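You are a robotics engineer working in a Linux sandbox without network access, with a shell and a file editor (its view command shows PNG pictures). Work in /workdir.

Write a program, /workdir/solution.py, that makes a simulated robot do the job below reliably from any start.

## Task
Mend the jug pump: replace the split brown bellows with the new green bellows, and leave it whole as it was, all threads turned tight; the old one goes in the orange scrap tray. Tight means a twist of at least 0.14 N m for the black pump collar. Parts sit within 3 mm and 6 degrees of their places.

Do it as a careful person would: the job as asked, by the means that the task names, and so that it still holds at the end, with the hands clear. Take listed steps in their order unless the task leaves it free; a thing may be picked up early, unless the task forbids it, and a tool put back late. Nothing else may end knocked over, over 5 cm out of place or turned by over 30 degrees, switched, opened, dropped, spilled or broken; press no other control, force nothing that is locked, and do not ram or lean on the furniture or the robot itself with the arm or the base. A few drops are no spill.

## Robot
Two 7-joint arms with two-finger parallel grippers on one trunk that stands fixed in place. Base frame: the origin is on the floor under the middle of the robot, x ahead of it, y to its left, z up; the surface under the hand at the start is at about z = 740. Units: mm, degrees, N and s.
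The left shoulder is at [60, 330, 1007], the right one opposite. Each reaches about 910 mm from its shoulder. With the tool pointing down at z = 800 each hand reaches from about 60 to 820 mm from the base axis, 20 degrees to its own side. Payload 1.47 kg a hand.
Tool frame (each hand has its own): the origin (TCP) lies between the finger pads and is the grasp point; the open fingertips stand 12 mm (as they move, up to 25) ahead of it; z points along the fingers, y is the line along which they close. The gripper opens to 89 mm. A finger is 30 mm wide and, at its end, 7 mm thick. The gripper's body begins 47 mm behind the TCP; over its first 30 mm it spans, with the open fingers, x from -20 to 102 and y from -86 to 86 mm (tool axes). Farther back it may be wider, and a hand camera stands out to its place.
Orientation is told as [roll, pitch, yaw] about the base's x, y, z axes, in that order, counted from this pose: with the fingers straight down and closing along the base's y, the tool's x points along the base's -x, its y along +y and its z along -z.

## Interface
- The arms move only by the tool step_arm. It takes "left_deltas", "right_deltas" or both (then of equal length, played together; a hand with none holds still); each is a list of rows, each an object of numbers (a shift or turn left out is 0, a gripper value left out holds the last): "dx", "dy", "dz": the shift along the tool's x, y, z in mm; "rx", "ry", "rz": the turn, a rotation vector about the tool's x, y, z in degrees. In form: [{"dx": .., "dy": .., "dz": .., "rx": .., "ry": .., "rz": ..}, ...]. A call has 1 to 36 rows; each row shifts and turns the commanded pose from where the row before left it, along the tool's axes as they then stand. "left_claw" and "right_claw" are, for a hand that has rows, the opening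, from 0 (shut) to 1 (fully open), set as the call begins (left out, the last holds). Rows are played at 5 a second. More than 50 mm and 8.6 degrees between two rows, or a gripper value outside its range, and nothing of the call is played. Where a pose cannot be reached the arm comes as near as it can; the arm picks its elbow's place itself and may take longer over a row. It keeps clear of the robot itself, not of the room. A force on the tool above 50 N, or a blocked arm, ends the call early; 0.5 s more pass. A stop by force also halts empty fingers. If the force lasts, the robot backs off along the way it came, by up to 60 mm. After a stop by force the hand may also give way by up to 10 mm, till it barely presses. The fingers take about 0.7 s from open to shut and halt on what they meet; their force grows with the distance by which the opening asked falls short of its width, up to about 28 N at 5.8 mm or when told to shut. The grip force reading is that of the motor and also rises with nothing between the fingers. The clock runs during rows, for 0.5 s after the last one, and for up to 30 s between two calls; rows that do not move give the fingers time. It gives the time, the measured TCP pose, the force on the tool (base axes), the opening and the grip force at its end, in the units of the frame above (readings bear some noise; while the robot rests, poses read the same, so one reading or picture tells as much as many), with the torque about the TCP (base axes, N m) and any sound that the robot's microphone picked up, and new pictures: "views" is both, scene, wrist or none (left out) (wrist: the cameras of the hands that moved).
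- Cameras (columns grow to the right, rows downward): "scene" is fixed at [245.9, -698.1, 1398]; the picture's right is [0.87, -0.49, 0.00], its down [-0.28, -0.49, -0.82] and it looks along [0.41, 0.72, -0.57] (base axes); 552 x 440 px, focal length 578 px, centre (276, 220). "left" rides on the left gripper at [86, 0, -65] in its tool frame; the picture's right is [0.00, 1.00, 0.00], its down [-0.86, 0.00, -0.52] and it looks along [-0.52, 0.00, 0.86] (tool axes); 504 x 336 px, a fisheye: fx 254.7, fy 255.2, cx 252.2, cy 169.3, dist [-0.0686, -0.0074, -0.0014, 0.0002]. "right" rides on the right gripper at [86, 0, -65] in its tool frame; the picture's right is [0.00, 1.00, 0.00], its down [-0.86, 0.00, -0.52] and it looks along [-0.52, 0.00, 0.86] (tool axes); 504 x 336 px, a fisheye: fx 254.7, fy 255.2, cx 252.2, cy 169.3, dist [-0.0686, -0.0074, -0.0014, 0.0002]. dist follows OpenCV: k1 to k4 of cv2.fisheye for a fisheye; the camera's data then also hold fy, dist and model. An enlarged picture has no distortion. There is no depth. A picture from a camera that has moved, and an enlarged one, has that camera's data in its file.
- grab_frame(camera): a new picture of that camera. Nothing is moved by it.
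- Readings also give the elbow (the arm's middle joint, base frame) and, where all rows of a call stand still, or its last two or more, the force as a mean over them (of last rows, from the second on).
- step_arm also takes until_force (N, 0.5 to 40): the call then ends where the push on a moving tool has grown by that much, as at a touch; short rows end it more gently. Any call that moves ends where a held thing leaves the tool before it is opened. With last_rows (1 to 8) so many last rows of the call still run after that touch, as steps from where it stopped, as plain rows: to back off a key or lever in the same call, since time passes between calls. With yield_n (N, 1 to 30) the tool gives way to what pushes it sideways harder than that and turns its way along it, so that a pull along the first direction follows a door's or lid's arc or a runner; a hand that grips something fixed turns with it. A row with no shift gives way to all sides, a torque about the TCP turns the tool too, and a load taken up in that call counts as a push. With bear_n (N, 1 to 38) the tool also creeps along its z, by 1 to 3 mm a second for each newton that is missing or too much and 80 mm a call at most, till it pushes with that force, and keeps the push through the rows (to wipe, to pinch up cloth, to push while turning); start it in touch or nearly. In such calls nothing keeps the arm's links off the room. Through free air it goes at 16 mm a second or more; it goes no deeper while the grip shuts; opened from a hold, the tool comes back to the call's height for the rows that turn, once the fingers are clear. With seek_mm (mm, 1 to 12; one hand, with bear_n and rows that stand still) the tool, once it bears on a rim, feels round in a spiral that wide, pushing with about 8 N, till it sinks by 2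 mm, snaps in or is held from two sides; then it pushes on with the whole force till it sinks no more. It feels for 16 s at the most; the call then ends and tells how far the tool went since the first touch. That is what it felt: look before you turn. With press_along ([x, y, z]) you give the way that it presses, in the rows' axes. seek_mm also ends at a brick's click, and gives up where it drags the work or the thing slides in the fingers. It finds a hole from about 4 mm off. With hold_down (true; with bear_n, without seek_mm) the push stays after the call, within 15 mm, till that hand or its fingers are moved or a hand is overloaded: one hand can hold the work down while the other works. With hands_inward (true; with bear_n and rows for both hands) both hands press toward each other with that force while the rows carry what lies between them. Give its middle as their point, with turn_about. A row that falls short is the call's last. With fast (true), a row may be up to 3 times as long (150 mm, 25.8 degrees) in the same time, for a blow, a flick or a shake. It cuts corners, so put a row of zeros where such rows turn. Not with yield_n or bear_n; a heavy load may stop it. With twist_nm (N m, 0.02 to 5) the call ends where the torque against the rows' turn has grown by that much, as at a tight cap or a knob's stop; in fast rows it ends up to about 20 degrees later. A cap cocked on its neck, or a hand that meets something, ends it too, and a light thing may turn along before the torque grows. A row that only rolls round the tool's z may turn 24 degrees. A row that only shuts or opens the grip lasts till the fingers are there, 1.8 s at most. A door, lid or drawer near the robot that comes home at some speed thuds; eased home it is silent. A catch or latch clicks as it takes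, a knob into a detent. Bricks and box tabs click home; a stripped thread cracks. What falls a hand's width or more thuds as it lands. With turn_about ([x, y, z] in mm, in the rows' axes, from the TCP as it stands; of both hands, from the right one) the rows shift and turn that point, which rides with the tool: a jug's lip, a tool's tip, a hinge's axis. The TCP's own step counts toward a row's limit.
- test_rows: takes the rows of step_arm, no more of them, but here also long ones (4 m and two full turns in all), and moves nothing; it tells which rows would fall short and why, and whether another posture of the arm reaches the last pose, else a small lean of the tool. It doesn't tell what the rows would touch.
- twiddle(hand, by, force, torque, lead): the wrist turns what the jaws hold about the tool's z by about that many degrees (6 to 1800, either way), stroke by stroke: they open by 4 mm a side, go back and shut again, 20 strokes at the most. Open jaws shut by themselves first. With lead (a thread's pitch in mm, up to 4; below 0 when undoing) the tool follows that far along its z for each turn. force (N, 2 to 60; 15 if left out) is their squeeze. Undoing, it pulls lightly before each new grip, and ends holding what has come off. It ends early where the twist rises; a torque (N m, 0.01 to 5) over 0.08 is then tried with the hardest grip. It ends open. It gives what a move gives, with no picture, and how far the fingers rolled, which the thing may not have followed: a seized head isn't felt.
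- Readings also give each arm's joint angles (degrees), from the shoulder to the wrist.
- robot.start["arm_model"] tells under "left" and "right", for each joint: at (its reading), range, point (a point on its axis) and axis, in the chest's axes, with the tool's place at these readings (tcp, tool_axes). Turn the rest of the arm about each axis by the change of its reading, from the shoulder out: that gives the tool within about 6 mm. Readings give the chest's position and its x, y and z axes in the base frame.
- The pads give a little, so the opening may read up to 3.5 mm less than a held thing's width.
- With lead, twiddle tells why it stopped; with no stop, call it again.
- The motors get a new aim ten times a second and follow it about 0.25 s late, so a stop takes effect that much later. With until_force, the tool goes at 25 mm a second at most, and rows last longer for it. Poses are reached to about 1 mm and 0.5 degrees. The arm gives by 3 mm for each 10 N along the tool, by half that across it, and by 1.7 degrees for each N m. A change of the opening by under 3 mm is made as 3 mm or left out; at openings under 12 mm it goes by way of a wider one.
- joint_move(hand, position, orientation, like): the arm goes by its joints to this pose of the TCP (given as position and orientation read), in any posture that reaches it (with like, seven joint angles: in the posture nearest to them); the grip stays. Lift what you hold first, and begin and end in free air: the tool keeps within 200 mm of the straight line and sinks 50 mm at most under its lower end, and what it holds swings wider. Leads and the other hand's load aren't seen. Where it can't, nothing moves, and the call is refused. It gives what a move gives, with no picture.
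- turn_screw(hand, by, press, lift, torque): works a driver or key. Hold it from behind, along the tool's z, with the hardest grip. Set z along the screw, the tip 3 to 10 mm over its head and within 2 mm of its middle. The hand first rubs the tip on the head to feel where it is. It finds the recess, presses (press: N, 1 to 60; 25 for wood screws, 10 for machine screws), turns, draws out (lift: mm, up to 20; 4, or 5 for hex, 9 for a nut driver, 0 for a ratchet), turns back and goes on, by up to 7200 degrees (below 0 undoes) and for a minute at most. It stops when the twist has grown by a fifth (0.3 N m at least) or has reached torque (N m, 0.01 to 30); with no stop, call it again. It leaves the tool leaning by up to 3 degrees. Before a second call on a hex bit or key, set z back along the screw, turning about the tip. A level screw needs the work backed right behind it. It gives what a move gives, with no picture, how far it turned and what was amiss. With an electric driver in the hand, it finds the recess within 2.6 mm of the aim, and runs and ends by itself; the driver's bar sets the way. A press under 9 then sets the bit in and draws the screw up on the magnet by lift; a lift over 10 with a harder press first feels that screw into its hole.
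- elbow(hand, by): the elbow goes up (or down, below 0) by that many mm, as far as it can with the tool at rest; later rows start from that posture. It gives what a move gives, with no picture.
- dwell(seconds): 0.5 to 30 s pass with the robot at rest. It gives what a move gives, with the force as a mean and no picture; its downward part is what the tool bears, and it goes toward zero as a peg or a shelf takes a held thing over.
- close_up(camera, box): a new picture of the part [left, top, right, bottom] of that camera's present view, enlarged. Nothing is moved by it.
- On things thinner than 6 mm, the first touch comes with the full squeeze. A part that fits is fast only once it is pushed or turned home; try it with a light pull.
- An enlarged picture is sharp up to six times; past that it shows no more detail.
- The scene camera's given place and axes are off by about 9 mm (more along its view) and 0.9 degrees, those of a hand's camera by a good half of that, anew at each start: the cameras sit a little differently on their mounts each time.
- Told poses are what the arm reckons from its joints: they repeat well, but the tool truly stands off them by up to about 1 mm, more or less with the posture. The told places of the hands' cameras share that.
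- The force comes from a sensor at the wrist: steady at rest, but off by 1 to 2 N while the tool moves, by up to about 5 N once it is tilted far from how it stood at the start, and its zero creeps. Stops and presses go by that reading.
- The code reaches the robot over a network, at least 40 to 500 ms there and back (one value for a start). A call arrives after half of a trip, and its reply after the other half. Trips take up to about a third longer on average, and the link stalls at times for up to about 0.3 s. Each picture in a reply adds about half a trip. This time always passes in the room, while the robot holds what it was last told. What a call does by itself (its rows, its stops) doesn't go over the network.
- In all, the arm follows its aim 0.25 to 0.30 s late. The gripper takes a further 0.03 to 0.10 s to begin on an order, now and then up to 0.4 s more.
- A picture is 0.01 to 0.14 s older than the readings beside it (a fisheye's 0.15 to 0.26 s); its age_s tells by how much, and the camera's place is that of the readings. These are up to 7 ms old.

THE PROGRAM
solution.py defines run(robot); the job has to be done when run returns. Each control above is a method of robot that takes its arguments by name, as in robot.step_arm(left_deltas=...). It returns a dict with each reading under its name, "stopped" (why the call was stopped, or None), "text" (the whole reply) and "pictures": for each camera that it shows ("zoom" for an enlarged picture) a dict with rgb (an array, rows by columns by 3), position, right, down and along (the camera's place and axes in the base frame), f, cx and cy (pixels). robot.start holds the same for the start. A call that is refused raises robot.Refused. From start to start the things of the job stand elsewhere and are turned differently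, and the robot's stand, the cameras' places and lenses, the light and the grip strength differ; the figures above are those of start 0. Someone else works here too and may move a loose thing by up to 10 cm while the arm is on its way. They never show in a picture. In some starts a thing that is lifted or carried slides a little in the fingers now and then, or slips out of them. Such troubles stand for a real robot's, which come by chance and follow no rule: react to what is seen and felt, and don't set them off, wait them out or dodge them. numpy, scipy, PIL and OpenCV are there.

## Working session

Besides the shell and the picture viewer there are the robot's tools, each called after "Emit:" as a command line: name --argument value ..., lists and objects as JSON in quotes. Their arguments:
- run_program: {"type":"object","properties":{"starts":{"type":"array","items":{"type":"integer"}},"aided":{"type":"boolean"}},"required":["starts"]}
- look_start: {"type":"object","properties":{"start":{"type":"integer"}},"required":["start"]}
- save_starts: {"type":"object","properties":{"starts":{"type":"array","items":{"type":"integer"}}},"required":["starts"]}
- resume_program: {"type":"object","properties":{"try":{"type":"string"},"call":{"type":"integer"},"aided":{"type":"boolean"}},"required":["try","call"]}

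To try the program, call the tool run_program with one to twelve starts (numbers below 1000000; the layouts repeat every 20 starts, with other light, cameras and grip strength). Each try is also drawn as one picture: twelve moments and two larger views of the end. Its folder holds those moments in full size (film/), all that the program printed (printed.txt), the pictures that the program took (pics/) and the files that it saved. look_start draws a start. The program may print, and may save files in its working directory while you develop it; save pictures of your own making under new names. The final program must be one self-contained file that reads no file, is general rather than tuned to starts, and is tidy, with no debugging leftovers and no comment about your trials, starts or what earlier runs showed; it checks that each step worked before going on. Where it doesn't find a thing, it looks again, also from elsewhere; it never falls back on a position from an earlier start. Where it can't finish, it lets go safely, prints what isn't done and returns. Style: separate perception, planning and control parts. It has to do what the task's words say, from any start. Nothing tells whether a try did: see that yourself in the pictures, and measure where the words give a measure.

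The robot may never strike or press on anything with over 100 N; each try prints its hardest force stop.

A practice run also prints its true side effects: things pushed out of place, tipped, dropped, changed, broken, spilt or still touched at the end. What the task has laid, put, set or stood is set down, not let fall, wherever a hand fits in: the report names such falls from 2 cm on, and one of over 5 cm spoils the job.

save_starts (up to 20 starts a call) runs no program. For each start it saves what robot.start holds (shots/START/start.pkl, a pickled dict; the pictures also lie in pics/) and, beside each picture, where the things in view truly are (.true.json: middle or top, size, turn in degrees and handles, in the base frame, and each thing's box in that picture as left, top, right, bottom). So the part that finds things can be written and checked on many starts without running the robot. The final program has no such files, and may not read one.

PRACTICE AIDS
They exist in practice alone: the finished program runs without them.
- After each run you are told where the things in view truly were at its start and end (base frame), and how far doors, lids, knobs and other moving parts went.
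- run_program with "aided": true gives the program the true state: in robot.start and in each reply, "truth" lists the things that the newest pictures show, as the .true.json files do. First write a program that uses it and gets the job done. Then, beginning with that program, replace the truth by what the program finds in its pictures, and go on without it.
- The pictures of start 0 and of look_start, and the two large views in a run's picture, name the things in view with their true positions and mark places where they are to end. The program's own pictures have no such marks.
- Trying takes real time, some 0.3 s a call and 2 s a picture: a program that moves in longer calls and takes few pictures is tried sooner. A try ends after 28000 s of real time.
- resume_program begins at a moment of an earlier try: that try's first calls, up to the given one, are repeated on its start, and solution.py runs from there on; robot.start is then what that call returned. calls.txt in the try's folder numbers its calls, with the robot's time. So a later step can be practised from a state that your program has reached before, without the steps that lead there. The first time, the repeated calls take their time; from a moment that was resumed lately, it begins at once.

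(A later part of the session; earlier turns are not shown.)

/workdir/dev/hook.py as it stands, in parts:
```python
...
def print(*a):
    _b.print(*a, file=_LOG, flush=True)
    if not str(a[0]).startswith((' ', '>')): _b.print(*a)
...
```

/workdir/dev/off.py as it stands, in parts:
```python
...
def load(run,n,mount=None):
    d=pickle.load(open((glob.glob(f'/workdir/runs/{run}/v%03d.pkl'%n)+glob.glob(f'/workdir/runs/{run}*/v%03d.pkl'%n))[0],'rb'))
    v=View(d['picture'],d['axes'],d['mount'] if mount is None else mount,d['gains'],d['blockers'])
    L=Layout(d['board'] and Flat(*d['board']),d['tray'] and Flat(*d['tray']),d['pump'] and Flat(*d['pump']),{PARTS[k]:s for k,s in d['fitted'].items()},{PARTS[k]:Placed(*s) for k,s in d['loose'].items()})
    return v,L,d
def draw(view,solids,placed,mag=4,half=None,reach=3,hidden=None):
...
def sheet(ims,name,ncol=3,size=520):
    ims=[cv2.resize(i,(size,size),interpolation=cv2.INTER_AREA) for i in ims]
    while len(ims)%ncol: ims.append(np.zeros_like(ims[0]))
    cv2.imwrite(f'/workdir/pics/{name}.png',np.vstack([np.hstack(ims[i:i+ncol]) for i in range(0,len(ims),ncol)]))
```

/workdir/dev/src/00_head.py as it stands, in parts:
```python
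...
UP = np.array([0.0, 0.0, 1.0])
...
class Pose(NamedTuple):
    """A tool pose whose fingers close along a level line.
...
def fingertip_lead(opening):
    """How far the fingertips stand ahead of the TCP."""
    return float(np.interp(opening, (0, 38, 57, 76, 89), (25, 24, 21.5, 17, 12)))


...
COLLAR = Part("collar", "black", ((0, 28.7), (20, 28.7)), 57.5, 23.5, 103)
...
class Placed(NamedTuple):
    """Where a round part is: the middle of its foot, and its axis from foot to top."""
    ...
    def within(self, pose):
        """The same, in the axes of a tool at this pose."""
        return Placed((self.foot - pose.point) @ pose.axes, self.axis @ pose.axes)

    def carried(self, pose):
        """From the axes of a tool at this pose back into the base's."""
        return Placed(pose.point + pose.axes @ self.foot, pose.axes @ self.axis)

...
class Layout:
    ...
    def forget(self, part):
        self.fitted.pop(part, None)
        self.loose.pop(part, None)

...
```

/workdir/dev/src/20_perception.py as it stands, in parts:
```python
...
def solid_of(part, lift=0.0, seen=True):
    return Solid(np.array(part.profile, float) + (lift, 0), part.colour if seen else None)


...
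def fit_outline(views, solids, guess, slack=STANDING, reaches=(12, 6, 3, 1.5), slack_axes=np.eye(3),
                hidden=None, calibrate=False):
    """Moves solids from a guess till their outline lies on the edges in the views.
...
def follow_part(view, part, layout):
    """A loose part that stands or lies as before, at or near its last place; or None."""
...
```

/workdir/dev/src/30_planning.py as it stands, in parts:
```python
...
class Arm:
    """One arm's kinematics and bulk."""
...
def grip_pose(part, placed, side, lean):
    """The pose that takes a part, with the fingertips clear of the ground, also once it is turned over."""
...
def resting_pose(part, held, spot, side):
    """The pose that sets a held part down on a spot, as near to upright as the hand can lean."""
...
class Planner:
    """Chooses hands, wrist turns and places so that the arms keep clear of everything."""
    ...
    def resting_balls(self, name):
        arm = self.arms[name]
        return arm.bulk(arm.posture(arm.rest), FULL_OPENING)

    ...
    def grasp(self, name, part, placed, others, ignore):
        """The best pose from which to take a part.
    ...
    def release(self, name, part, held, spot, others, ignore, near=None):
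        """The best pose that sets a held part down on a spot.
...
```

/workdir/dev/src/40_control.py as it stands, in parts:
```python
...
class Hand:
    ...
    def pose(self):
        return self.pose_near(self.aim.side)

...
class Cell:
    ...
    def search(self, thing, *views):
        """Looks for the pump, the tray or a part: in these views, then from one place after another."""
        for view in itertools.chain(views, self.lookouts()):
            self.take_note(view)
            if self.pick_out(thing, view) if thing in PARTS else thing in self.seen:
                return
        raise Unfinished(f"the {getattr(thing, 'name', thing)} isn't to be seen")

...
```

Emit:
run_program --starts '[0,1,2,3,4,5,6,7,10,11,13,14]' --aided true

```text
start 0: the program ran to its end; ended at 639 s after 377 calls; force stops 0; side effects: none; picture: runs/022_start0/film.png
truly, at the start (base frame, mm): white pump body middle [612.0, -67.0, 805.0], turned -97.0 degrees; new green bellows middle [556.0, 46.0, 780.0], turned -101.0 degrees; blue pump head middle [583.0, -64.0, 883.0], turned -97.0 degrees; black pump collar middle [583.0, -64.0, 861.0], turned -97.0 degrees; orange scrap tray top [616.0, -210.0, 752.0], turned -34.0 degrees; teal drying board middle [548.0, -137.0, 744.0], turned -89.0 degrees; orange scrap tray middle [616.0, -210.0, 763.0], turned -34.0 degrees
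truly, at the end (base frame, mm): white pump body middle [612.0, -65.0, 805.0], turned -96.0 degrees; blue pump head middle [583.0, -62.0, 883.0], turned -101.0 degrees; black pump collar middle [583.0, -62.0, 861.0], turned -81.0 degrees; split brown bellows middle [616.0, -211.0, 784.0], turned -126.0 degrees; orange scrap tray top [617.0, -210.0, 752.0], turned -34.0 degrees; orange scrap tray middle [617.0, -210.0, 763.0], turned -34.0 degrees; teal drying board middle [549.0, -137.0, 744.0], turned -89.0 degrees
FAULT ('col', 'lift', 0) [583.1 -60.9 950.2]
Setback: the collar slipped out of the fingers.
The pump is mended, and the old bellows is in the tray.

start 1: the program ran to its end; ended at 604 s after 359 calls; force stops 0; side effects: none; picture: runs/022_start1/film.png
truly, at the start (base frame, mm): white pump body middle [394.0, 43.0, 805.0], turned -101.0 degrees; new green bellows middle [533.0, 187.0, 780.0], turned 48.0 degrees; blue pump head middle [366.0, 48.0, 883.0], turned -101.0 degrees; black pump collar middle [366.0, 48.0, 861.0], turned -101.0 degrees; orange scrap tray top [488.0, -106.0, 752.0], turned -87.0 degrees; orange scrap tray middle [488.0, -106.0, 763.0], turned -87.0 degrees; teal drying board middle [449.0, 42.0, 744.0], turned -87.0 degrees; jug pump leaflet middle [717.0, -34.0, 873.0], turned -90.0 degrees
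truly, at the end (base frame, mm): white pump body middle [393.0, 44.0, 805.0], turned -100.0 degrees; blue pump head middle [364.0, 49.0, 883.0], turned -100.0 degrees; black pump collar middle [364.0, 49.0, 861.0], turned -106.0 degrees; split brown bellows middle [487.0, -104.0, 784.0], turned -124.0 degrees; orange scrap tray top [488.0, -106.0, 752.0], turned -87.0 degrees; orange scrap tray middle [488.0, -106.0, 763.0], turned -87.0 degrees
FAULT ('hea', 'lift', 0) [365.1 47.7 941.7]
Setback: the head slipped out of the fingers.
The pump is mended, and the old bellows is in the tray.

start 2: the program ran to its end; ended at 602 s after 353 calls; force stops 0; side effects: none; picture: runs/022_start2/film.png
truly, at the start (base frame, mm): white pump body middle [438.0, -17.0, 805.0], turned -88.0 degrees; new green bellows middle [475.0, 137.0, 780.0], turned -8.0 degrees; blue pump head middle [409.0, -18.0, 883.0], turned -88.0 degrees; black pump collar middle [409.0, -18.0, 861.0], turned -88.0 degrees; orange scrap tray top [420.0, -214.0, 752.0], turned -93.0 degrees; orange scrap tray middle [420.0, -214.0, 763.0], turned -93.0 degrees; teal drying board middle [399.0, -63.0, 744.0], turned -93.0 degrees; jug pump leaflet middle [713.0, -55.0, 873.0], turned -81.0 degrees
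truly, at the end (base frame, mm): white pump body middle [436.0, -15.0, 805.0], turned -88.0 degrees; blue pump head middle [407.0, -16.0, 883.0], turned -81.0 degrees; black pump collar middle [407.0, -16.0, 861.0], turned -103.0 degrees; split brown bellows middle [419.0, -214.0, 784.0], turned -64.0 degrees; orange scrap tray top [420.0, -214.0, 752.0], turned -93.0 degrees; orange scrap tray middle [420.0, -214.0, 763.0], turned -93.0 degrees
FAULT ('old', 'lift', 0) [406.8 -15.5 954.9]
Setback: the old bellows slipped out of the fingers.
The pump is mended, and the old bellows is in the tray.

start 3: the program ran to its end; ended at 651 s after 348 calls; force stops 0; side effects: none; picture: runs/022_start3/film.png
truly, at the start (base frame, mm): white pump body middle [428.0, -24.0, 805.0], turned -56.0 degrees; new green bellows middle [444.0, 115.0, 780.0], turned -38.0 degrees; blue pump head middle [404.0, -41.0, 883.0], turned -56.0 degrees; black pump collar middle [404.0, -41.0, 861.0], turned -56.0 degrees; orange scrap tray top [494.0, -165.0, 752.0], turned -95.0 degrees; orange scrap tray middle [494.0, -165.0, 763.0], turned -95.0 degrees; teal drying board middle [476.0, -13.0, 744.0], turned -95.0 degrees
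truly, at the end (base frame, mm): white pump body middle [428.0, -25.0, 805.0], turned -57.0 degrees; blue pump head middle [404.0, -41.0, 883.0], turned -68.0 degrees; black pump collar middle [404.0, -41.0, 861.0], turned -66.0 degrees; split brown bellows middle [494.0, -167.0, 784.0], turned -35.0 degrees; orange scrap tray top [494.0, -165.0, 752.0], turned -95.0 degrees; orange scrap tray middle [494.0, -165.0, 763.0], turned -95.0 degrees
FAULT ('col', 'lower', 60) [402.7 -39.2 939.8]
Setback: the collar slipped out of the fingers.
The pump is mended, and the old bellows is in the tray.

start 4: the program ran to its end; ended at 699 s after 445 calls; force stops 0; side effects: none; picture: runs/022_start4/film.png
truly, at the start (base frame, mm): white pump body middle [497.0, 51.0, 805.0], turned -125.0 degrees; new green bellows middle [518.0, 280.0, 759.0], turned 3.0 degrees; blue pump head middle [473.0, 68.0, 883.0], turned -125.0 degrees; black pump collar middle [473.0, 68.0, 861.0], turned -125.0 degrees; orange scrap tray top [535.0, -130.0, 752.0], turned -86.0 degrees; orange scrap tray middle [535.0, -130.0, 763.0], turned -86.0 degrees; teal drying board middle [496.0, 18.0, 744.0], turned -86.0 degrees
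truly, at the end (base frame, mm): white pump body middle [497.0, 49.0, 805.0], turned -126.0 degrees; blue pump head middle [474.0, 66.0, 883.0], turned -165.0 degrees; black pump collar middle [474.0, 66.0, 861.0], turned -39.0 degrees; split brown bellows middle [533.0, -130.0, 784.0], turned -156.0 degrees; orange scrap tray top [535.0, -130.0, 752.0], turned -86.0 degrees; orange scrap tray middle [535.0, -130.0, 763.0], turned -86.0 degrees
Setback: the new bellows slipped out of the fingers.
FAULT ('hea', 'lower', 15) [474.0 67.6 907.6]
Setback: the head didn't come to rest.
The pump is mended, and the old bellows is in the tray.

start 5: the program ran to its end; ended at 554 s after 345 calls; force stops 0; side effects: none; picture: runs/022_start5/film.png
truly, at the start (base frame, mm): white pump body middle [381.0, -38.0, 805.0], turned -111.0 degrees; new green bellows middle [488.0, 41.0, 780.0], turned -13.0 degrees; blue pump head middle [354.0, -28.0, 883.0], turned -111.0 degrees; black pump collar middle [354.0, -28.0, 861.0], turned -111.0 degrees; orange scrap tray top [432.0, -240.0, 752.0], turned -84.0 degrees; orange scrap tray middle [432.0, -240.0, 763.0], turned -84.0 degrees; teal drying board middle [387.0, -94.0, 744.0], turned -84.0 degrees; jug pump leaflet middle [697.0, -123.0, 873.0], turned -100.0 degrees
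truly, at the end (base frame, mm): white pump body middle [381.0, -39.0, 805.0], turned -112.0 degrees; blue pump head middle [354.0, -28.0, 883.0], turned -51.0 degrees; black pump collar middle [354.0, -28.0, 861.0], turned -107.0 degrees; split brown bellows middle [433.0, -241.0, 784.0], turned -82.0 degrees; orange scrap tray top [432.0, -240.0, 752.0], turned -84.0 degrees; orange scrap tray middle [432.0, -240.0, 763.0], turned -84.0 degrees; teal drying board middle [388.0, -94.0, 744.0], turned -84.0 degrees
FAULT ('new', 'lower', 55) [354.4 -28.1 944.5]
Setback: the new bellows slipped out of the fingers.
The pump is mended, and the old bellows is in the tray.

start 6: the program ran to its end; ended at 876 s after 699 calls; force stops 5, the hardest at 92 N; side effects: none; picture: runs/022_start6/film.png
truly, at the start (base frame, mm): white pump body middle [409.0, 63.0, 805.0], turned -65.0 degrees; new green bellows middle [520.0, -21.0, 780.0], turned 64.0 degrees; blue pump head middle [382.0, 50.0, 883.0], turned -65.0 degrees; black pump collar middle [382.0, 50.0, 861.0], turned -65.0 degrees; orange scrap tray top [486.0, -142.0, 752.0], turned -91.0 degrees; orange scrap tray middle [486.0, -142.0, 763.0], turned -91.0 degrees; teal drying board middle [458.0, 8.0, 744.0], turned -91.0 degrees
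truly, at the end (base frame, mm): white pump body middle [318.0, -130.0, 807.0], turned -71.0 degrees; blue pump head middle [275.0, -140.0, 878.0], turned -26.0 degrees; black pump collar middle [356.0, -119.0, 822.0], turned -44.0 degrees; split brown bellows middle [476.0, -139.0, 784.0], turned -94.0 degrees; orange scrap tray top [486.0, -142.0, 752.0], turned -91.0 degrees; orange scrap tray middle [486.0, -142.0, 763.0], turned -91.0 degrees
FAULT ('col', 'pump', 1.0) [344.4 62.2 961.5]
Setback: the collar slipped out of the fingers.
Setback: the collar didn't come to rest.
Setback: the right hand didn't get through.
Setback: the right hand didn't get through.
Setback: the right hand didn't get through.
Setback: the right hand didn't get through.
Setback: the right hand didn't get through.
Setback: the right hand didn't get through.
Setback: the right hand didn't get through.
Setback: the collar didn't come to rest.
Setback: the collar didn't come to rest.
Setback: the collar didn't come to rest.
Setback: the collar didn't come to rest.
Setback: the collar didn't come to rest.
Setback: the collar didn't come to rest.
Setback: the collar didn't come to rest.
Stopped, as it has been tried too often. Not done: bring the collar to the pump; screw the collar tight.

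start 7: the program ran to its end; ended at 769 s after 448 calls; force stops 0; side effects: none; picture: runs/022_start7/film.png
truly, at the start (base frame, mm): white pump body middle [382.0, 35.0, 805.0], turned -62.0 degrees; new green bellows middle [421.0, 198.0, 780.0], turned 164.0 degrees; blue pump head middle [357.0, 21.0, 883.0], turned -62.0 degrees; black pump collar middle [357.0, 21.0, 861.0], turned -62.0 degrees; orange scrap tray top [480.0, -107.0, 752.0], turned -87.0 degrees; orange scrap tray middle [480.0, -107.0, 763.0], turned -87.0 degrees; teal drying board middle [441.0, 41.0, 744.0], turned -87.0 degrees
truly, at the end (base frame, mm): white pump body middle [383.0, 35.0, 805.0], turned -62.0 degrees; blue pump head middle [358.0, 21.0, 883.0], turned 6.0 degrees; black pump collar middle [358.0, 21.0, 861.0], turned 46.0 degrees; split brown bellows middle [479.0, -106.0, 784.0], turned -82.0 degrees; orange scrap tray top [480.0, -106.0, 752.0], turned -87.0 degrees; orange scrap tray middle [480.0, -106.0, 763.0], turned -87.0 degrees
FAULT ('hea', 'pump', 1.0) [323.2 -1.0 953.4]
Setback: the head slipped out of the fingers.
The pump is mended, and the old bellows is in the tray.

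start 10: the program ran to its end; ended at 561 s after 303 calls; force stops 0; side effects: none; picture: runs/022_start10/film.png
truly, at the start (base frame, mm): white pump body middle [572.0, 60.0, 805.0], turned -88.0 degrees; new green bellows middle [585.0, 159.0, 780.0], turned -77.0 degrees; blue pump head middle [542.0, 59.0, 883.0], turned -88.0 degrees; black pump collar middle [542.0, 59.0, 861.0], turned -88.0 degrees; orange scrap tray top [508.0, -74.0, 752.0], turned -84.0 degrees; orange scrap tray middle [508.0, -74.0, 763.0], turned -84.0 degrees; teal drying board middle [498.0, -5.0, 744.0], turned -90.0 degrees
truly, at the end (base frame, mm): white pump body middle [571.0, 60.0, 805.0], turned -87.0 degrees; blue pump head middle [542.0, 58.0, 883.0], turned -47.0 degrees; black pump collar middle [568.0, -152.0, 758.0], turned 30.0 degrees; split brown bellows middle [507.0, -72.0, 784.0], turned -120.0 degrees; orange scrap tray top [508.0, -74.0, 752.0], turned -84.0 degrees
FAULT ('col', 'pump', 0.6) [586.2 -43.8 960.6]
Setback: the collar slipped out of the fingers.
Setback: there is no room to set the collar down.
Setback: there is no room to set the collar down.
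Setback: there is no room to set the collar down.
Setback: there is no room to set the collar down.
Setback: there is no room to set the collar down.
Setback: there is no room to set the collar down.
Setback: there is no room to set the collar down.
Setback: there is no room to set the collar down.
Setback: there is no room to set the collar down.
Setback: there is no room to set the collar down.
Setback: there is no room to set the collar down.
Setback: there is no room to set the collar down.
Setback: there is no room to set the collar down.
Setback: there is no room to set the collar down.
Setback: there is no room to set the collar down.
Stopped, as it has been tried too often. Not done: bring the collar to the pump; screw the collar tight.

start 11: the program ran to its end; ended at 701 s after 424 calls; force stops 0; side effects: none; picture: runs/022_start11/film.png
truly, at the start (base frame, mm): white pump body middle [438.0, 107.0, 805.0], turned -50.0 degrees; new green bellows middle [535.0, 294.0, 780.0], turned -133.0 degrees; blue pump head middle [415.0, 88.0, 883.0], turned -50.0 degrees; black pump collar middle [415.0, 88.0, 861.0], turned -50.0 degrees; orange scrap tray top [468.0, -43.0, 752.0], turned -87.0 degrees; orange scrap tray middle [468.0, -43.0, 763.0], turned -87.0 degrees; teal drying board middle [429.0, 105.0, 744.0], turned -87.0 degrees; jug pump leaflet middle [718.0, 8.0, 873.0], turned -95.0 degrees
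truly, at the end (base frame, mm): white pump body middle [437.0, 104.0, 805.0], turned -50.0 degrees; blue pump head middle [414.0, 86.0, 883.0], turned -59.0 degrees; black pump collar middle [415.0, 86.0, 861.0], turned 35.0 degrees; split brown bellows middle [466.0, -43.0, 784.0], turned -77.0 degrees; orange scrap tray top [468.0, -43.0, 752.0], turned -87.0 degrees; teal drying board middle [430.0, 105.0, 744.0], turned -87.0 degrees
FAULT ('new', 'pump', 0.9) [396.0 128.0 953.3]
Setback: the new bellows slipped out of the fingers.
The pump is mended, and the old bellows is in the tray.

start 13: the program ran to its end; ended at 846 s after 472 calls; force stops 0; side effects: none; picture: runs/022_start13/film.png
truly, at the start (base frame, mm): white pump body middle [459.0, 152.0, 805.0], turned -86.0 degrees; new green bellows middle [474.0, -53.0, 780.0], turned 73.0 degrees; blue pump head middle [430.0, 150.0, 883.0], turned -86.0 degrees; black pump collar middle [430.0, 150.0, 861.0], turned -86.0 degrees; orange scrap tray top [577.0, 9.0, 752.0], turned -95.0 degrees; teal drying board middle [505.0, -11.0, 744.0], turned -90.0 degrees
truly, at the end (base frame, mm): white pump body middle [459.0, 153.0, 805.0], turned -86.0 degrees; blue pump head middle [430.0, 151.0, 883.0], turned -128.0 degrees; black pump collar middle [430.0, 151.0, 861.0], turned -142.0 degrees; split brown bellows middle [576.0, 11.0, 784.0], turned -133.0 degrees; orange scrap tray top [577.0, 9.0, 752.0], turned -95.0 degrees
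FAULT ('hea', 'away', 0.1) [428.2 137.0 951.6]
Setback: the head slipped out of the fingers.
The pump is mended, and the old bellows is in the tray.

start 14: the program ran to its end; ended at 375 s after 225 calls; force stops 0; side effects: pump bellows on the floor; picture: runs/022_start14/film.png
truly, at the start (base frame, mm): white pump body middle [436.0, 130.0, 805.0], turned -78.0 degrees; new green bellows middle [471.0, 292.0, 780.0], turned -75.0 degrees; blue pump head middle [408.0, 124.0, 883.0], turned -78.0 degrees; black pump collar middle [408.0, 124.0, 861.0], turned -78.0 degrees; orange scrap tray top [461.0, -45.0, 752.0], turned -93.0 degrees; orange scrap tray middle [461.0, -45.0, 763.0], turned -93.0 degrees; teal drying board middle [438.0, 106.0, 744.0], turned -93.0 degrees; jug pump leaflet middle [773.0, -3.0, 873.0], turned -73.0 degrees
truly, at the end (base frame, mm): white pump body middle [436.0, 129.0, 805.0], turned -79.0 degrees; blue pump head middle [518.0, 207.0, 768.0], turned -123.0 degrees; black pump collar middle [348.0, 262.0, 758.0], turned 23.0 degrees; split brown bellows middle [459.0, -44.0, 784.0], turned -112.0 degrees; orange scrap tray top [461.0, -45.0, 752.0], turned -93.0 degrees; teal drying board middle [438.0, 106.0, 744.0], turned -93.0 degrees
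FAULT ('new', 'pump', 1.0) [365.9 131.4 958.1]
Setback: the new bellows slipped out of the fingers.
Stopped, as the new bellows isn't to be seen. Not done: bring the new bellows to the pump; bring the head to the pump; bring the collar to the pump; screw the collar tight.
```

```bash
cd /workdir && grep -A48 "FAULT" runs/022_start6/log.txt | cut -c1-250
```

```text
FAULT ('col', 'pump', 1.0) [344.4 62.2 961.5]
   c234 l [344.4 63.0 961.8] F [0.2 0.4 0.5] Tz 0.0 w 80.6  | heard: thud
Setback: the collar slipped out of the fingers.
> search collar c239 t 367.6
   pick_out v29 collar False true ([290.0, 66.0, 750.0], 0)
   pick_out v30 collar False true ([290.0, 66.0, 750.0], 0)
   pick_out v31 collar ('board', '[301.2 55.4 767.9]', '[0.7 -0.7 0.1]') true ([290.0, 66.0, 750.0], 0)
> examine collar c246 t 390.4
  look 32 c248 r [300.9 54.7 903.8] 16/-0 pump [0.8 -0.2] old [2.0 -1.1 -0.0] 0 0.2s
> search collar c248 t 393.7
   pick_out v32 collar ('board', '[291.3 66.0 750.0]', '[-0.0 -0.0 1.0]') true ([290.0, 66.0, 750.0], 0)
> take collar pump c248 t 393.7
  look 33 c250 r [291.3 66.4 823.1] 40/0 pump [0.8 0.0] col [1.0 0.5 -0.0] 0 0.1s
> put right pump c256 t 404.9
  look 34 c260 r [359.1 20.6 955.2] 50/1 pump [0.6 -0.4] HELD col [-2.4 0.0 24.2] tilt 1.0 err [2.8 0.0 -4.9] true tilt 0 0.2s
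   fitted head [-1.6 -0.4 -0.0]
   c263 r [385.2 49.7 891.1] F [0.4 0.4 -0.2] Tz 0.0 w 57.8 stopped in row 19 (right hand): TOUCH | 
   c267 r [386.1 50.0 889.8] F [0.4 0.4 -2.0] Tz 0.0 w 57.8 stopped in row 4 (right hand): TOUCH | 
   c271 r [384.2 49.8 886.4] F [0.4 0.5 -1.9] Tz 0.01 w 57.8 stopped in row 5 (right hand): TOUCH | 
   c275 r [386.3 51.6 886.5] F [0.4 0.5 -1.6] Tz 0.0 w 57.8 stopped in row 4 (right hand): TOUCH | 
   c279 r [384.7 48.8 887.0] F [0.3 0.4 -2.2] Tz 0.01 w 57.8 stopped in row 3 (right hand): TOUCH | 
   c283 r [385.3 51.4 886.9] F [0.3 0.2 -2.2] Tz 0.0 w 57.8 stopped in row 4 (right hand): TOUCH | 
   c287 r [385.3 49.0 886.6] F [0.3 0.4 -2.2] Tz 0.0 w 57.8 stopped in row 4 (right hand): TOUCH | 
Setback: the collar didn't come to rest.
> put right pump c291 t 443.9
   c293 r [362.4 194.5 856.5] F [-0.6 -0.9 4.8] Tz 0.01 w 56.2 stopped in row 4 (right hand): the force on the tool passed its limit at 78 N (the readings are from after the stop) | stops so far: 1, the hardest at 78 N
Setback: the right hand didn't get through.
> put right pump c299 t 454.7
   c300 r [366.0 -191.8 857.3] F [-0.5 -1.5 2.9] Tz 0.0 w 56.2 stopped in row 12 (right hand): the force on the tool passed its limit at 63 N (the readings are from after the stop) | stops so far: 2, the hardest at 78 N
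Setback: the right hand didn't get through.
> put right pump c305 t 464.3
   c306 r [372.1 -168.6 842.9] F [0.5 -0.7 2.3] Tz 0.02 w 60.4 stopped in row 12 (right hand): the force on the tool passed its limit at 62 N (the readings are from after the stop) | stops so far: 3, the hardest at 78 N
Setback: the right hand didn't get through.
> put right pump c311 t 473.8
   c312 r [369.2 -199.1 868.8] F [0.5 -0.2 3.0] Tz 0.01 w 58.9 stopped in row 12 (right hand): the force on the tool passed its limit at 92 N (the readings are from after the stop) | stops so far: 4, the hardest at 92 N
Setback: the right hand didn't get through.
> put right pump c316 t 481.5
   c318 r [361.1 -159.2 821.9] F [-0.5 -1.1 6.0] Tz 0.12 w 61.2 stopped in row 1 (right hand): the force on the tool passed its limit at 57 N (the readings are from after the stop) | stops so far: 5, the hardest at 92 N
Setback: the right hand didn't get through.
> put right pump c326 t 497.8
Setback: the right hand didn't get through.
Setback: the right hand didn't get through.
> put right pump c338 t 517.3
  look 35 c341 r [357.9 -142.1 798.7] -47/2 HELD col [-2.4 0.0 24.2] tilt 0.0 err [2.0 0.8 44.7] true tilt 15 old [0.5 -0.2 0.0] 0 0.1s
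> put right pump c341 t 522.3
  look 36 c345 r [357.2 -115.4 792.2] 16/2 HELD col [-2.4 0.0 24.2] tilt 0.6 err [0.9 0.8 45.2] true tilt 12 old [0.8 -1.3 0.0] 0 0.1s
   c348 r [359.8 -114.6 791.0] F [0.4 -0.8 4.0] Tz 0.03 w 61.6 stopped in row 2 (right hand): TOUCH | stops so far: 5, the hardest at 92 N
   c352 r [358.6 -115.0 792.0] F [-0.4 0.1 1.2] Tz -0.01 w 61.6 stopped in row 3 (right hand): TOUCH | stops so far: 5, the hardest at 92 N
   c356 r [356.2 -115.3 791.5] F [-0.4 0.1 1.6] Tz 0.01 w 61.6 stopped in row 4 (right hand): TOUCH | stops so far: 5, the hardest at 92 N
```

```bash
cd /workdir && grep -A16 "FAULT" runs/022_start10/log.txt | cut -c1-250; echo ....; grep -B16 -A22 "new bellows slipped" runs/022_start4/log.txt | cut -c1-250;  grep -A12 "FAULT" runs/022_start4/log.txt | cut -c1-250
```

```text
FAULT ('col', 'pump', 0.6) [586.2 -43.8 960.6]
   c237 r [585.7 -43.3 960.1] F [0.1 0.1 0.0] Tz 0.01 w 80.0  | heard: thud
Setback: the collar slipped out of the fingers.
> search collar c242 t 420.2
   pick_out v29 collar ('board', '[584.4 -47.4 774.4]', '[0.9 0.1 0.3]') true ([586.0, -44.0, 774.0], 40)
> examine collar c244 t 423.1
  look 30 c246 r [584.4 -47.7 860.2] -85/0 pump [0.9 0.9] old [-1.2 0.6 0.0] 0 0.3s
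> search collar c246 t 431.9
   pick_out v30 collar False true ([586.0, -44.0, 774.0], 40)
   pick_out v31 collar ('board', '[584.3 -47.9 774.3]', '[-0.9 -0.1 -0.3]') true ([586.0, -44.0, 774.0], 40)
> take collar pump c248 t 441.3
> examine collar c248 t 441.3
  look 32 c250 r [584.2 -47.7 859.9] -85/-0 pump [0.7 0.7] old [-1.4 0.4 0.0] 0 0.2s
> search collar c250 t 450.1
   pick_out v32 collar False true ([586.0, -44.0, 774.0], 40)
   pick_out v33 collar ('board', '[584.8 -47.8 773.6]', '[0.9 0.1 0.3]') true ([586.0, -44.0, 774.0], 40)
  look 34 c255 r [584.8 -47.3 835.6] 6/0 pump [-1.3 3.6] col [6.2 -0.8 6.4] 77 old [-1.9 -0.4 0.0] 0 0.3s
....
  look 18 c163 l [399.5 -12.9 846.2] -85/0 pump [-0.7 1.0] hea [-0.8 -0.9 -1.0] 0 0.1s
> take old bellows tray c163 t 262.3
  look 19 c166 l [472.2 67.4 949.2] -33/-0 pump [0.1 0.7] col [-1.3 0.7 -0.0] 0 hea [-0.1 -0.8 -1.0] 0 0.1s
   fitted old bellows [-0.9 -1.1 0.0]
> put left tray c172 t 276.8
  look 20 c176 l [529.8 -122.1 869.5] -64/-0 pump [1.3 -5.0] HELD old [-0.0 0.0 66.8] tilt 0.1 err [-0.2 0.2 0.3] true tilt 0 0.2s
   c179 l [533.6 -130.1 818.8] F [0.1 -0.3 0.6] Tz 0.0 w 38.0 stopped in row 17 (left hand): TOUCH | 
  look 21 c183 l [533.1 -129.9 875.3] -64/0 pump [-1.1 0.7] hea [-1.4 -1.2 -1.0] 0 old [-0.2 -0.0 -0.0] 0 0.2s
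> take new bellows pump c183 t 293.2
> examine new bellows c183 t 293.2
  look 22 c187 l [515.4 281.7 842.9] 4/-0 pump [2.5 1.6] col [0.9 0.6 -0.0] 0 new [-0.5 0.9 -0.1] 90 0.2s
> search new bellows c187 t 300.8
   pick_out v22 new bellows ('board', '[517.4 280.8 758.7]', '[-0.1 1.0 -0.0]') true ([518.0, 280.0, 759.0], 90)
  look 23 c196 l [517.0 279.2 831.1] -86/50 pump [0.2 0.2] col [-0.6 0.6 -0.0] 0 new [-1.2 0.8 0.2] 89 0.1s
> put left pump c202 t 322.5
   c213 l [485.7 216.6 806.2] F [-0.6 1.7 0.8] Tz -0.01 w 0.0 stopped in row 7 (left hand): the held thing left the tool | heard: thud
Setback: the new bellows slipped out of the fingers.
> search new bellows c218 t 344.6
   pick_out v24 new bellows ('board', '[476.7 258.2 772.0]', '[-0.0 -0.0 1.0]') true ([479.0, 258.0, 772.0], 0)
> examine new bellows c229 t 358.6
  look 25 c231 l [476.9 258.2 857.1] -6/0 pump [1.5 -0.2] col [0.5 0.3 -0.0] 0 new [-0.2 -1.0 0.0] 0 0.2s
> search new bellows c231 t 364.6
   pick_out v25 new bellows ('board', '[478.8 257.0 772.0]', '[0.0 -0.0 1.0]') true ([479.0, 258.0, 772.0], 0)
> take new bellows pump c231 t 364.6
  look 26 c233 l [478.2 256.9 866.9] -10/0 pump [1.5 0.3] col [0.5 0.7 -0.0] 0 new [-0.5 -0.1 -0.0] 0 0.2s
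> put left pump c239 t 375.6
  look 27 c242 l [434.6 75.8 954.5] -12/0 pump [0.4 0.7] col [-1.3 0.6 -0.0] 0 HELD new [0.6 -0.0 67.0] tilt 0.1 err [-0.3 0.5 -0.5] true tilt 1 old [1.1 0.7 -0.0] 0 0.4s
   c245 l [472.2 67.2 889.9] F [0.0 0.1 0.4] Tz 0.0 w 37.6 stopped in row 22 (left hand): TOUCH | 
  look 28 c249 l [472.3 67.8 946.6] -13/0 pump [0.3 0.7] col [-1.2 0.7 -0.0] 0 old [1.1 0.4 -0.0] 0 0.2s
   fitted new bellows [-0.2 -0.6 -0.0]
> take head pump c249 t 392.6
  look 29 c252 l [397.6 -13.4 837.4] -85/0 pump [-0.4 1.6] hea [-0.6 -0.3 -1.0] 0 old [1.8 1.1 -0.0] 0 0.2s
> put left pump c258 t 406.6
  look 30 c262 l [460.7 106.4 941.8] -72/-0 pump [0.4 0.9] col [-0.8 1.0 -0.0] 0 HELD hea [0.0 0.0 30.2] tilt 0.1 err [0.3 0.5 0.4] true tilt 0 0.2s
   fitted new bellows [-0.3 -0.9 0.0]
FAULT ('hea', 'lower', 15) [474.0 67.6 907.6]
   c269 l [474.4 66.9 907.9] F [-0.2 0.0 0.5] Tz 0.0 w 45.2 stopped in row 11 (left hand): TOUCH | 
   c273 l [475.2 67.1 907.6] F [-0.3 0.3 0.3] Tz 0.0 w 45.2 stopped in row 4 (left hand): TOUCH | 
   c277 l [471.6 67.8 907.5] F [0.2 0.1 0.5] Tz -0.01 w 45.2 stopped in row 4 (left hand): TOUCH | 
FAULT ('hea', 'lower', 15) [474.0 67.6 907.6]
   c269 l [474.4 66.9 907.9] F [-0.2 0.0 0.5] Tz 0.0 w 45.2 stopped in row 11 (left hand): TOUCH | 
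   c273 l [475.2 67.1 907.6] F [-0.3 0.3 0.3] Tz 0.0 w 45.2 stopped in row 4 (left hand): TOUCH | 
   c277 l [471.6 67.8 907.5] F [0.2 0.1 0.5] Tz -0.01 w 45.2 stopped in row 4 (left hand): TOUCH | 
   c281 l [474.7 68.7 907.4] F [-0.2 0.1 0.1] Tz 0.0 w 45.2 stopped in row 4 (left hand): TOUCH | 
   c285 l [473.3 66.3 907.2] F [0.1 0.3 0.3] Tz 0.01 w 45.2 stopped in row 4 (left hand): TOUCH | 
   c289 l [472.7 68.2 907.4] F [-0.4 0.1 0.3] Tz -0.01 w 45.2 stopped in row 3 (left hand): TOUCH | 
   c293 l [474.9 66.4 907.5] F [-0.2 0.3 -0.1] Tz -0.01 w 45.2 stopped in row 4 (left hand): TOUCH | 
Setback: the head didn't come to rest.
> put left pump c297 t 451.7
  look 31 c300 l [399.3 -12.2 803.1] -85/-0 pump [-1.1 1.4] col [-1.1 2.0 -0.0] 0 HELD hea [-0.0 0.0 44.2] tilt 0.2 err [0.0 -0.3 1.1] true tilt 0 0.2s
   c303 l [399.1 -12.5 792.1] F [-0.7 0.2 0.2] Tz 0.0 w 45.2 stopped in row 8 (left hand): TOUCH | 
  look 32 c307 l [399.2 -12.1 845.6] -85/-0 pump [-1.3 1.4] hea [-0.3 0.1 -1.0] 0 old [1.3 1.1 -0.0] 0 0.2s
```

```bash
cd /workdir/dev && cat > t5.py <<'E'
exec(open('off.py').read())
ims=[]
for run,n in (('022_start6',34),):
    v,L,d=load(run,n); part=COLLAR; pose=Pose(*d['pose']); bel=Placed(*d['held']); t=d['truth']['black pump collar']
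    true=(np.array(t['centre'],float)-pose.point)@pose.axes; print('bel',bel,'true mid',true)
    def by_fingers(points):
        local, eye = (points - pose.point) @ pose.axes, (v.position - pose.point) @ pose.axes
        on_pad = eye + (local - eye) * (part.width / 2 / np.maximum(np.abs(local[:, 1:2]), 1e-6))
        return (on_pad[:, 0] > -24) & (on_pad[:, 2] < fingertip_lead(part.width) + 4)
    v.blockers=v.blockers[:0]
    tr=Placed(true+(0,0,10),-UP)
    for b,sl,re in ((bel,(0.3,1,.3,.02,.3,.02),(3,1.5)),(bel,(0.3,1,8,.02,1,.02),(8,5,3,1.5)),(bel,(4,1,8,.02,5,.02),(12,8,5,3,1.5)),(tr,(0.3,1,.3,.02,.3,.02),(3,1.5))):
        F=fit_outline([v],[solid_of(part)],b.carried(pose),sl,re,pose.axes,by_fingers); print(F.support,F.placed.within(pose))
        ims.append(draw(v,[solid_of(part)],F.placed,hidden=by_fingers,half=110,mag=3))
sheet(ims,'held',2,600)
E
python3 t5.py
```

```text
bel Placed(foot=array([-2.3,  0. , 29.7]), axis=array([ 0., -0., -1.])) true mid [-5.  -0.  19.1]
0.14516129032258066 Placed(foot=array([-2.6,  0.4, 29.4]), axis=array([ 0., -0., -1.]))
0.5344827586206896 Placed(foot=array([-2.4,  0.7, 24.2]), axis=array([ 0.,  0., -1.]))
0.5789473684210527 Placed(foot=array([-2.9,  0.8, 24.2]), axis=array([ 0.1, -0. , -1. ]))
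0.4838709677419355 Placed(foot=array([-4.9,  1. , 29.2]), axis=array([-0., -0., -1.]))
```

View /workdir/pics/held.png

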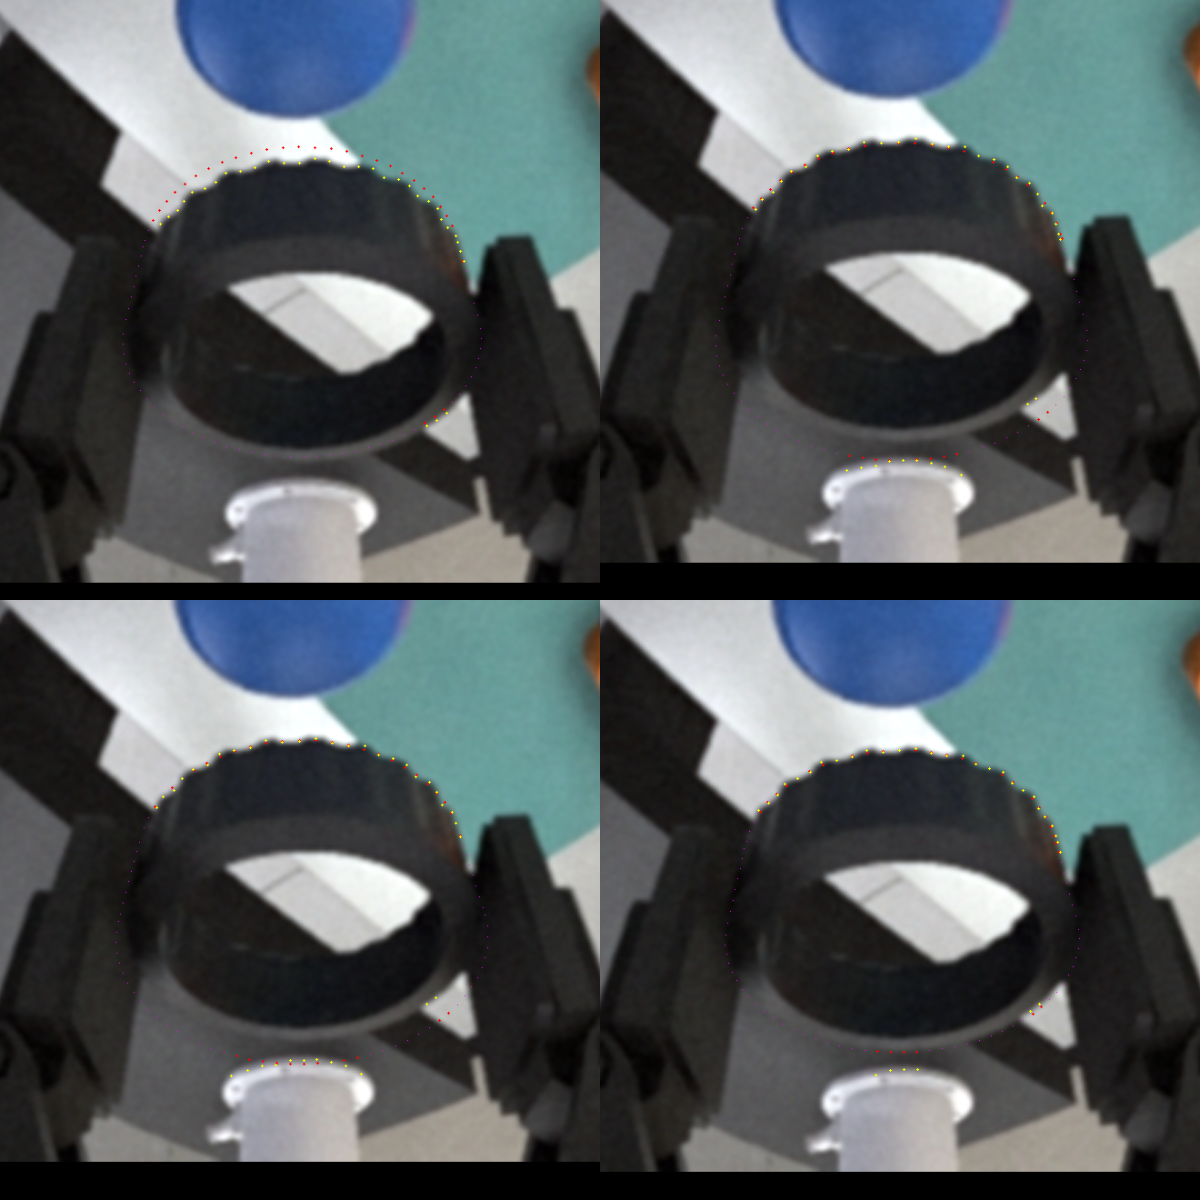

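```bash
cd /workdir && grep -A22 "FAULT" runs/022_start10/log.txt | tail -7 | cut -c1-250; cd dev; cat > t6.py <<'E'
exec(open('off.py').read())
st=pickle.load(open('/workdir/shots/10/start.pkl','rb'))
arms={n:Arm(st,n) for n in ('left','right')}
v,L,d=load('022_start10',34); P=Planner(arms,L); pl=follow_part(v,COLLAR,L); print(pl)
g=grip_pose(COLLAR,pl,6,0); held=pl.within(g); held=held._replace(foot=held.foot*(1,0,1)); print(g,held); L.forget(COLLAR)
oth=P.resting_balls('left')
for sp in ([420,-60,748.],[560,-170,748.],[420,150,748.]):
    sp=np.array(sp); r=resting_pose(COLLAR,held,sp,30); w=held.carried(r); print(r,w,w.lies,P.grasp('right',COLLAR,w,oth,(COLLAR,)), P.release('right',COLLAR,held,sp,oth,(COLLAR,)))
E
python3 t6.py
```

```text
  look 34 c255 r [584.8 -47.3 835.6] 6/0 pump [-1.3 3.6] col [6.2 -0.8 6.4] 77 old [-1.9 -0.4 0.0] 0 0.3s
> put right pump c261 t 477.4
  look 35 c265 r [571.3 -178.7 803.7] -84/-14 HELD col [-14.4 -0.0 9.1] tilt 81.0 err [1.6 0.7 -3.4] true tilt 54 old [4.4 -12.6 0.0] 0 0.2s
Setback: there is no room to set the collar down.
> put right pump c268 t 489.7
Setback: there is no room to set the collar down.
> put right pump c271 t 494.9
Placed(foot=array([582.5, -45. , 778.1]), axis=array([1. , 0. , 0.2]))
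Pose(point=array([592.2, -44.8, 782.7]), side=6, lean=0) Placed(foot=array([-9.7, -0. ,  4.6]), axis=array([ 1. ,  0.1, -0.2]))
Pose(point=array([420. , -59. , 778.9]), side=30, lean=-13.395928204466827) Placed(foot=array([411. , -64.3, 776.7]), axis=array([0.9, 0.4, 0. ])) True Choice(score=-inf, pose=None) Choice(score=-inf, pose=None)
Pose(point=array([ 560. , -169. ,  778.9]), side=30, lean=-13.395928204466827) Placed(foot=array([ 551. , -174.3,  776.7]), axis=array([0.9, 0.4, 0. ])) True Choice(score=-inf, pose=None) Choice(score=29.833333333333332, pose=Pose(point=array([ 560.9, -170.4,  778.9]), side=np.float64(-82.26382975813624), lean=-13.395928204466827))
Pose(point=array([420. , 151. , 778.9]), side=30, lean=-13.395928204466827) Placed(foot=array([411. , 145.7, 776.7]), axis=array([0.9, 0.4, 0. ])) True Choice(score=-inf, pose=None) Choice(score=30.0, pose=Pose(point=array([419.1, 149.5, 778.9]), side=np.float64(153.1330826208206), lean=-13.395928204466827))
```

```bash
cd /workdir && cat > dev/touches.py <<'E'
import re,glob,sys,collections
cnt=collections.Counter()
for f in sorted(sum((glob.glob(f'/workdir/runs/{r}_start*/log.txt') for r in sys.argv[1:]),[])):
    part=None; seq=[]; err=''
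    for l in open(f).read().split('\n')+['>']:
        if l.startswith('>'):
            if seq and seq[0]>860:
                cnt[part,len(seq)]+=1
                if len(seq)>1: print(f.split('/')[-2],part,err,seq)
            seq=[]
        m=re.search(r'HELD (\w+) .*err (\[.*?\])',l)
        if m: part,err=m.groups()
        m=re.match(r'   c\d+ \w \[\S+ \S+ (\S+)\].*TOUCH',l)
        if m: seq.append(float(m.group(1)))
print(sorted(cnt.items()))
E
python3 dev/touches.py 017 018 019 020 021 022
```

```text
018_start15 col [4.2 -0.3 -8.0] [902.4, 884.7, 883.9, 882.0, 884.0, 887.9, 888.1]
018_start18 col [0.2 0.4 0.4] [887.9, 880.0]
018_start5 col [0.1 -0.2 0.4] [887.3, 887.1, 881.2]
020_start25 col [0.2 -0.0 0.6] [886.7, 885.9, 886.2, 881.1]
021_start10 col [-2.1 -1.0 -0.2] [891.6, 891.6, 891.8, 891.4, 891.5, 891.6, 891.7]
021_start10 col [-1.3 0.4 0.6] [888.0, 887.8, 888.1, 888.0, 887.9, 887.6, 888.1]
021_start10 col [-2.1 0.2 -0.2] [888.5, 888.5, 887.9, 888.0, 892.1, 887.8, 888.0]
022_start4 hea [0.3 0.5 0.4] [907.9, 907.6, 907.5, 907.4, 907.2, 907.4, 907.5]
022_start6 col [2.8 0.0 -4.9] [891.1, 889.8, 886.4, 886.5, 887.0, 886.9, 886.6]
[(('col', 1), 41), (('col', 2), 1), (('col', 3), 1), (('col', 4), 1), (('col', 7), 5), (('hea', 1), 46), (('hea', 7), 1), (('new', 1), 47)]
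```

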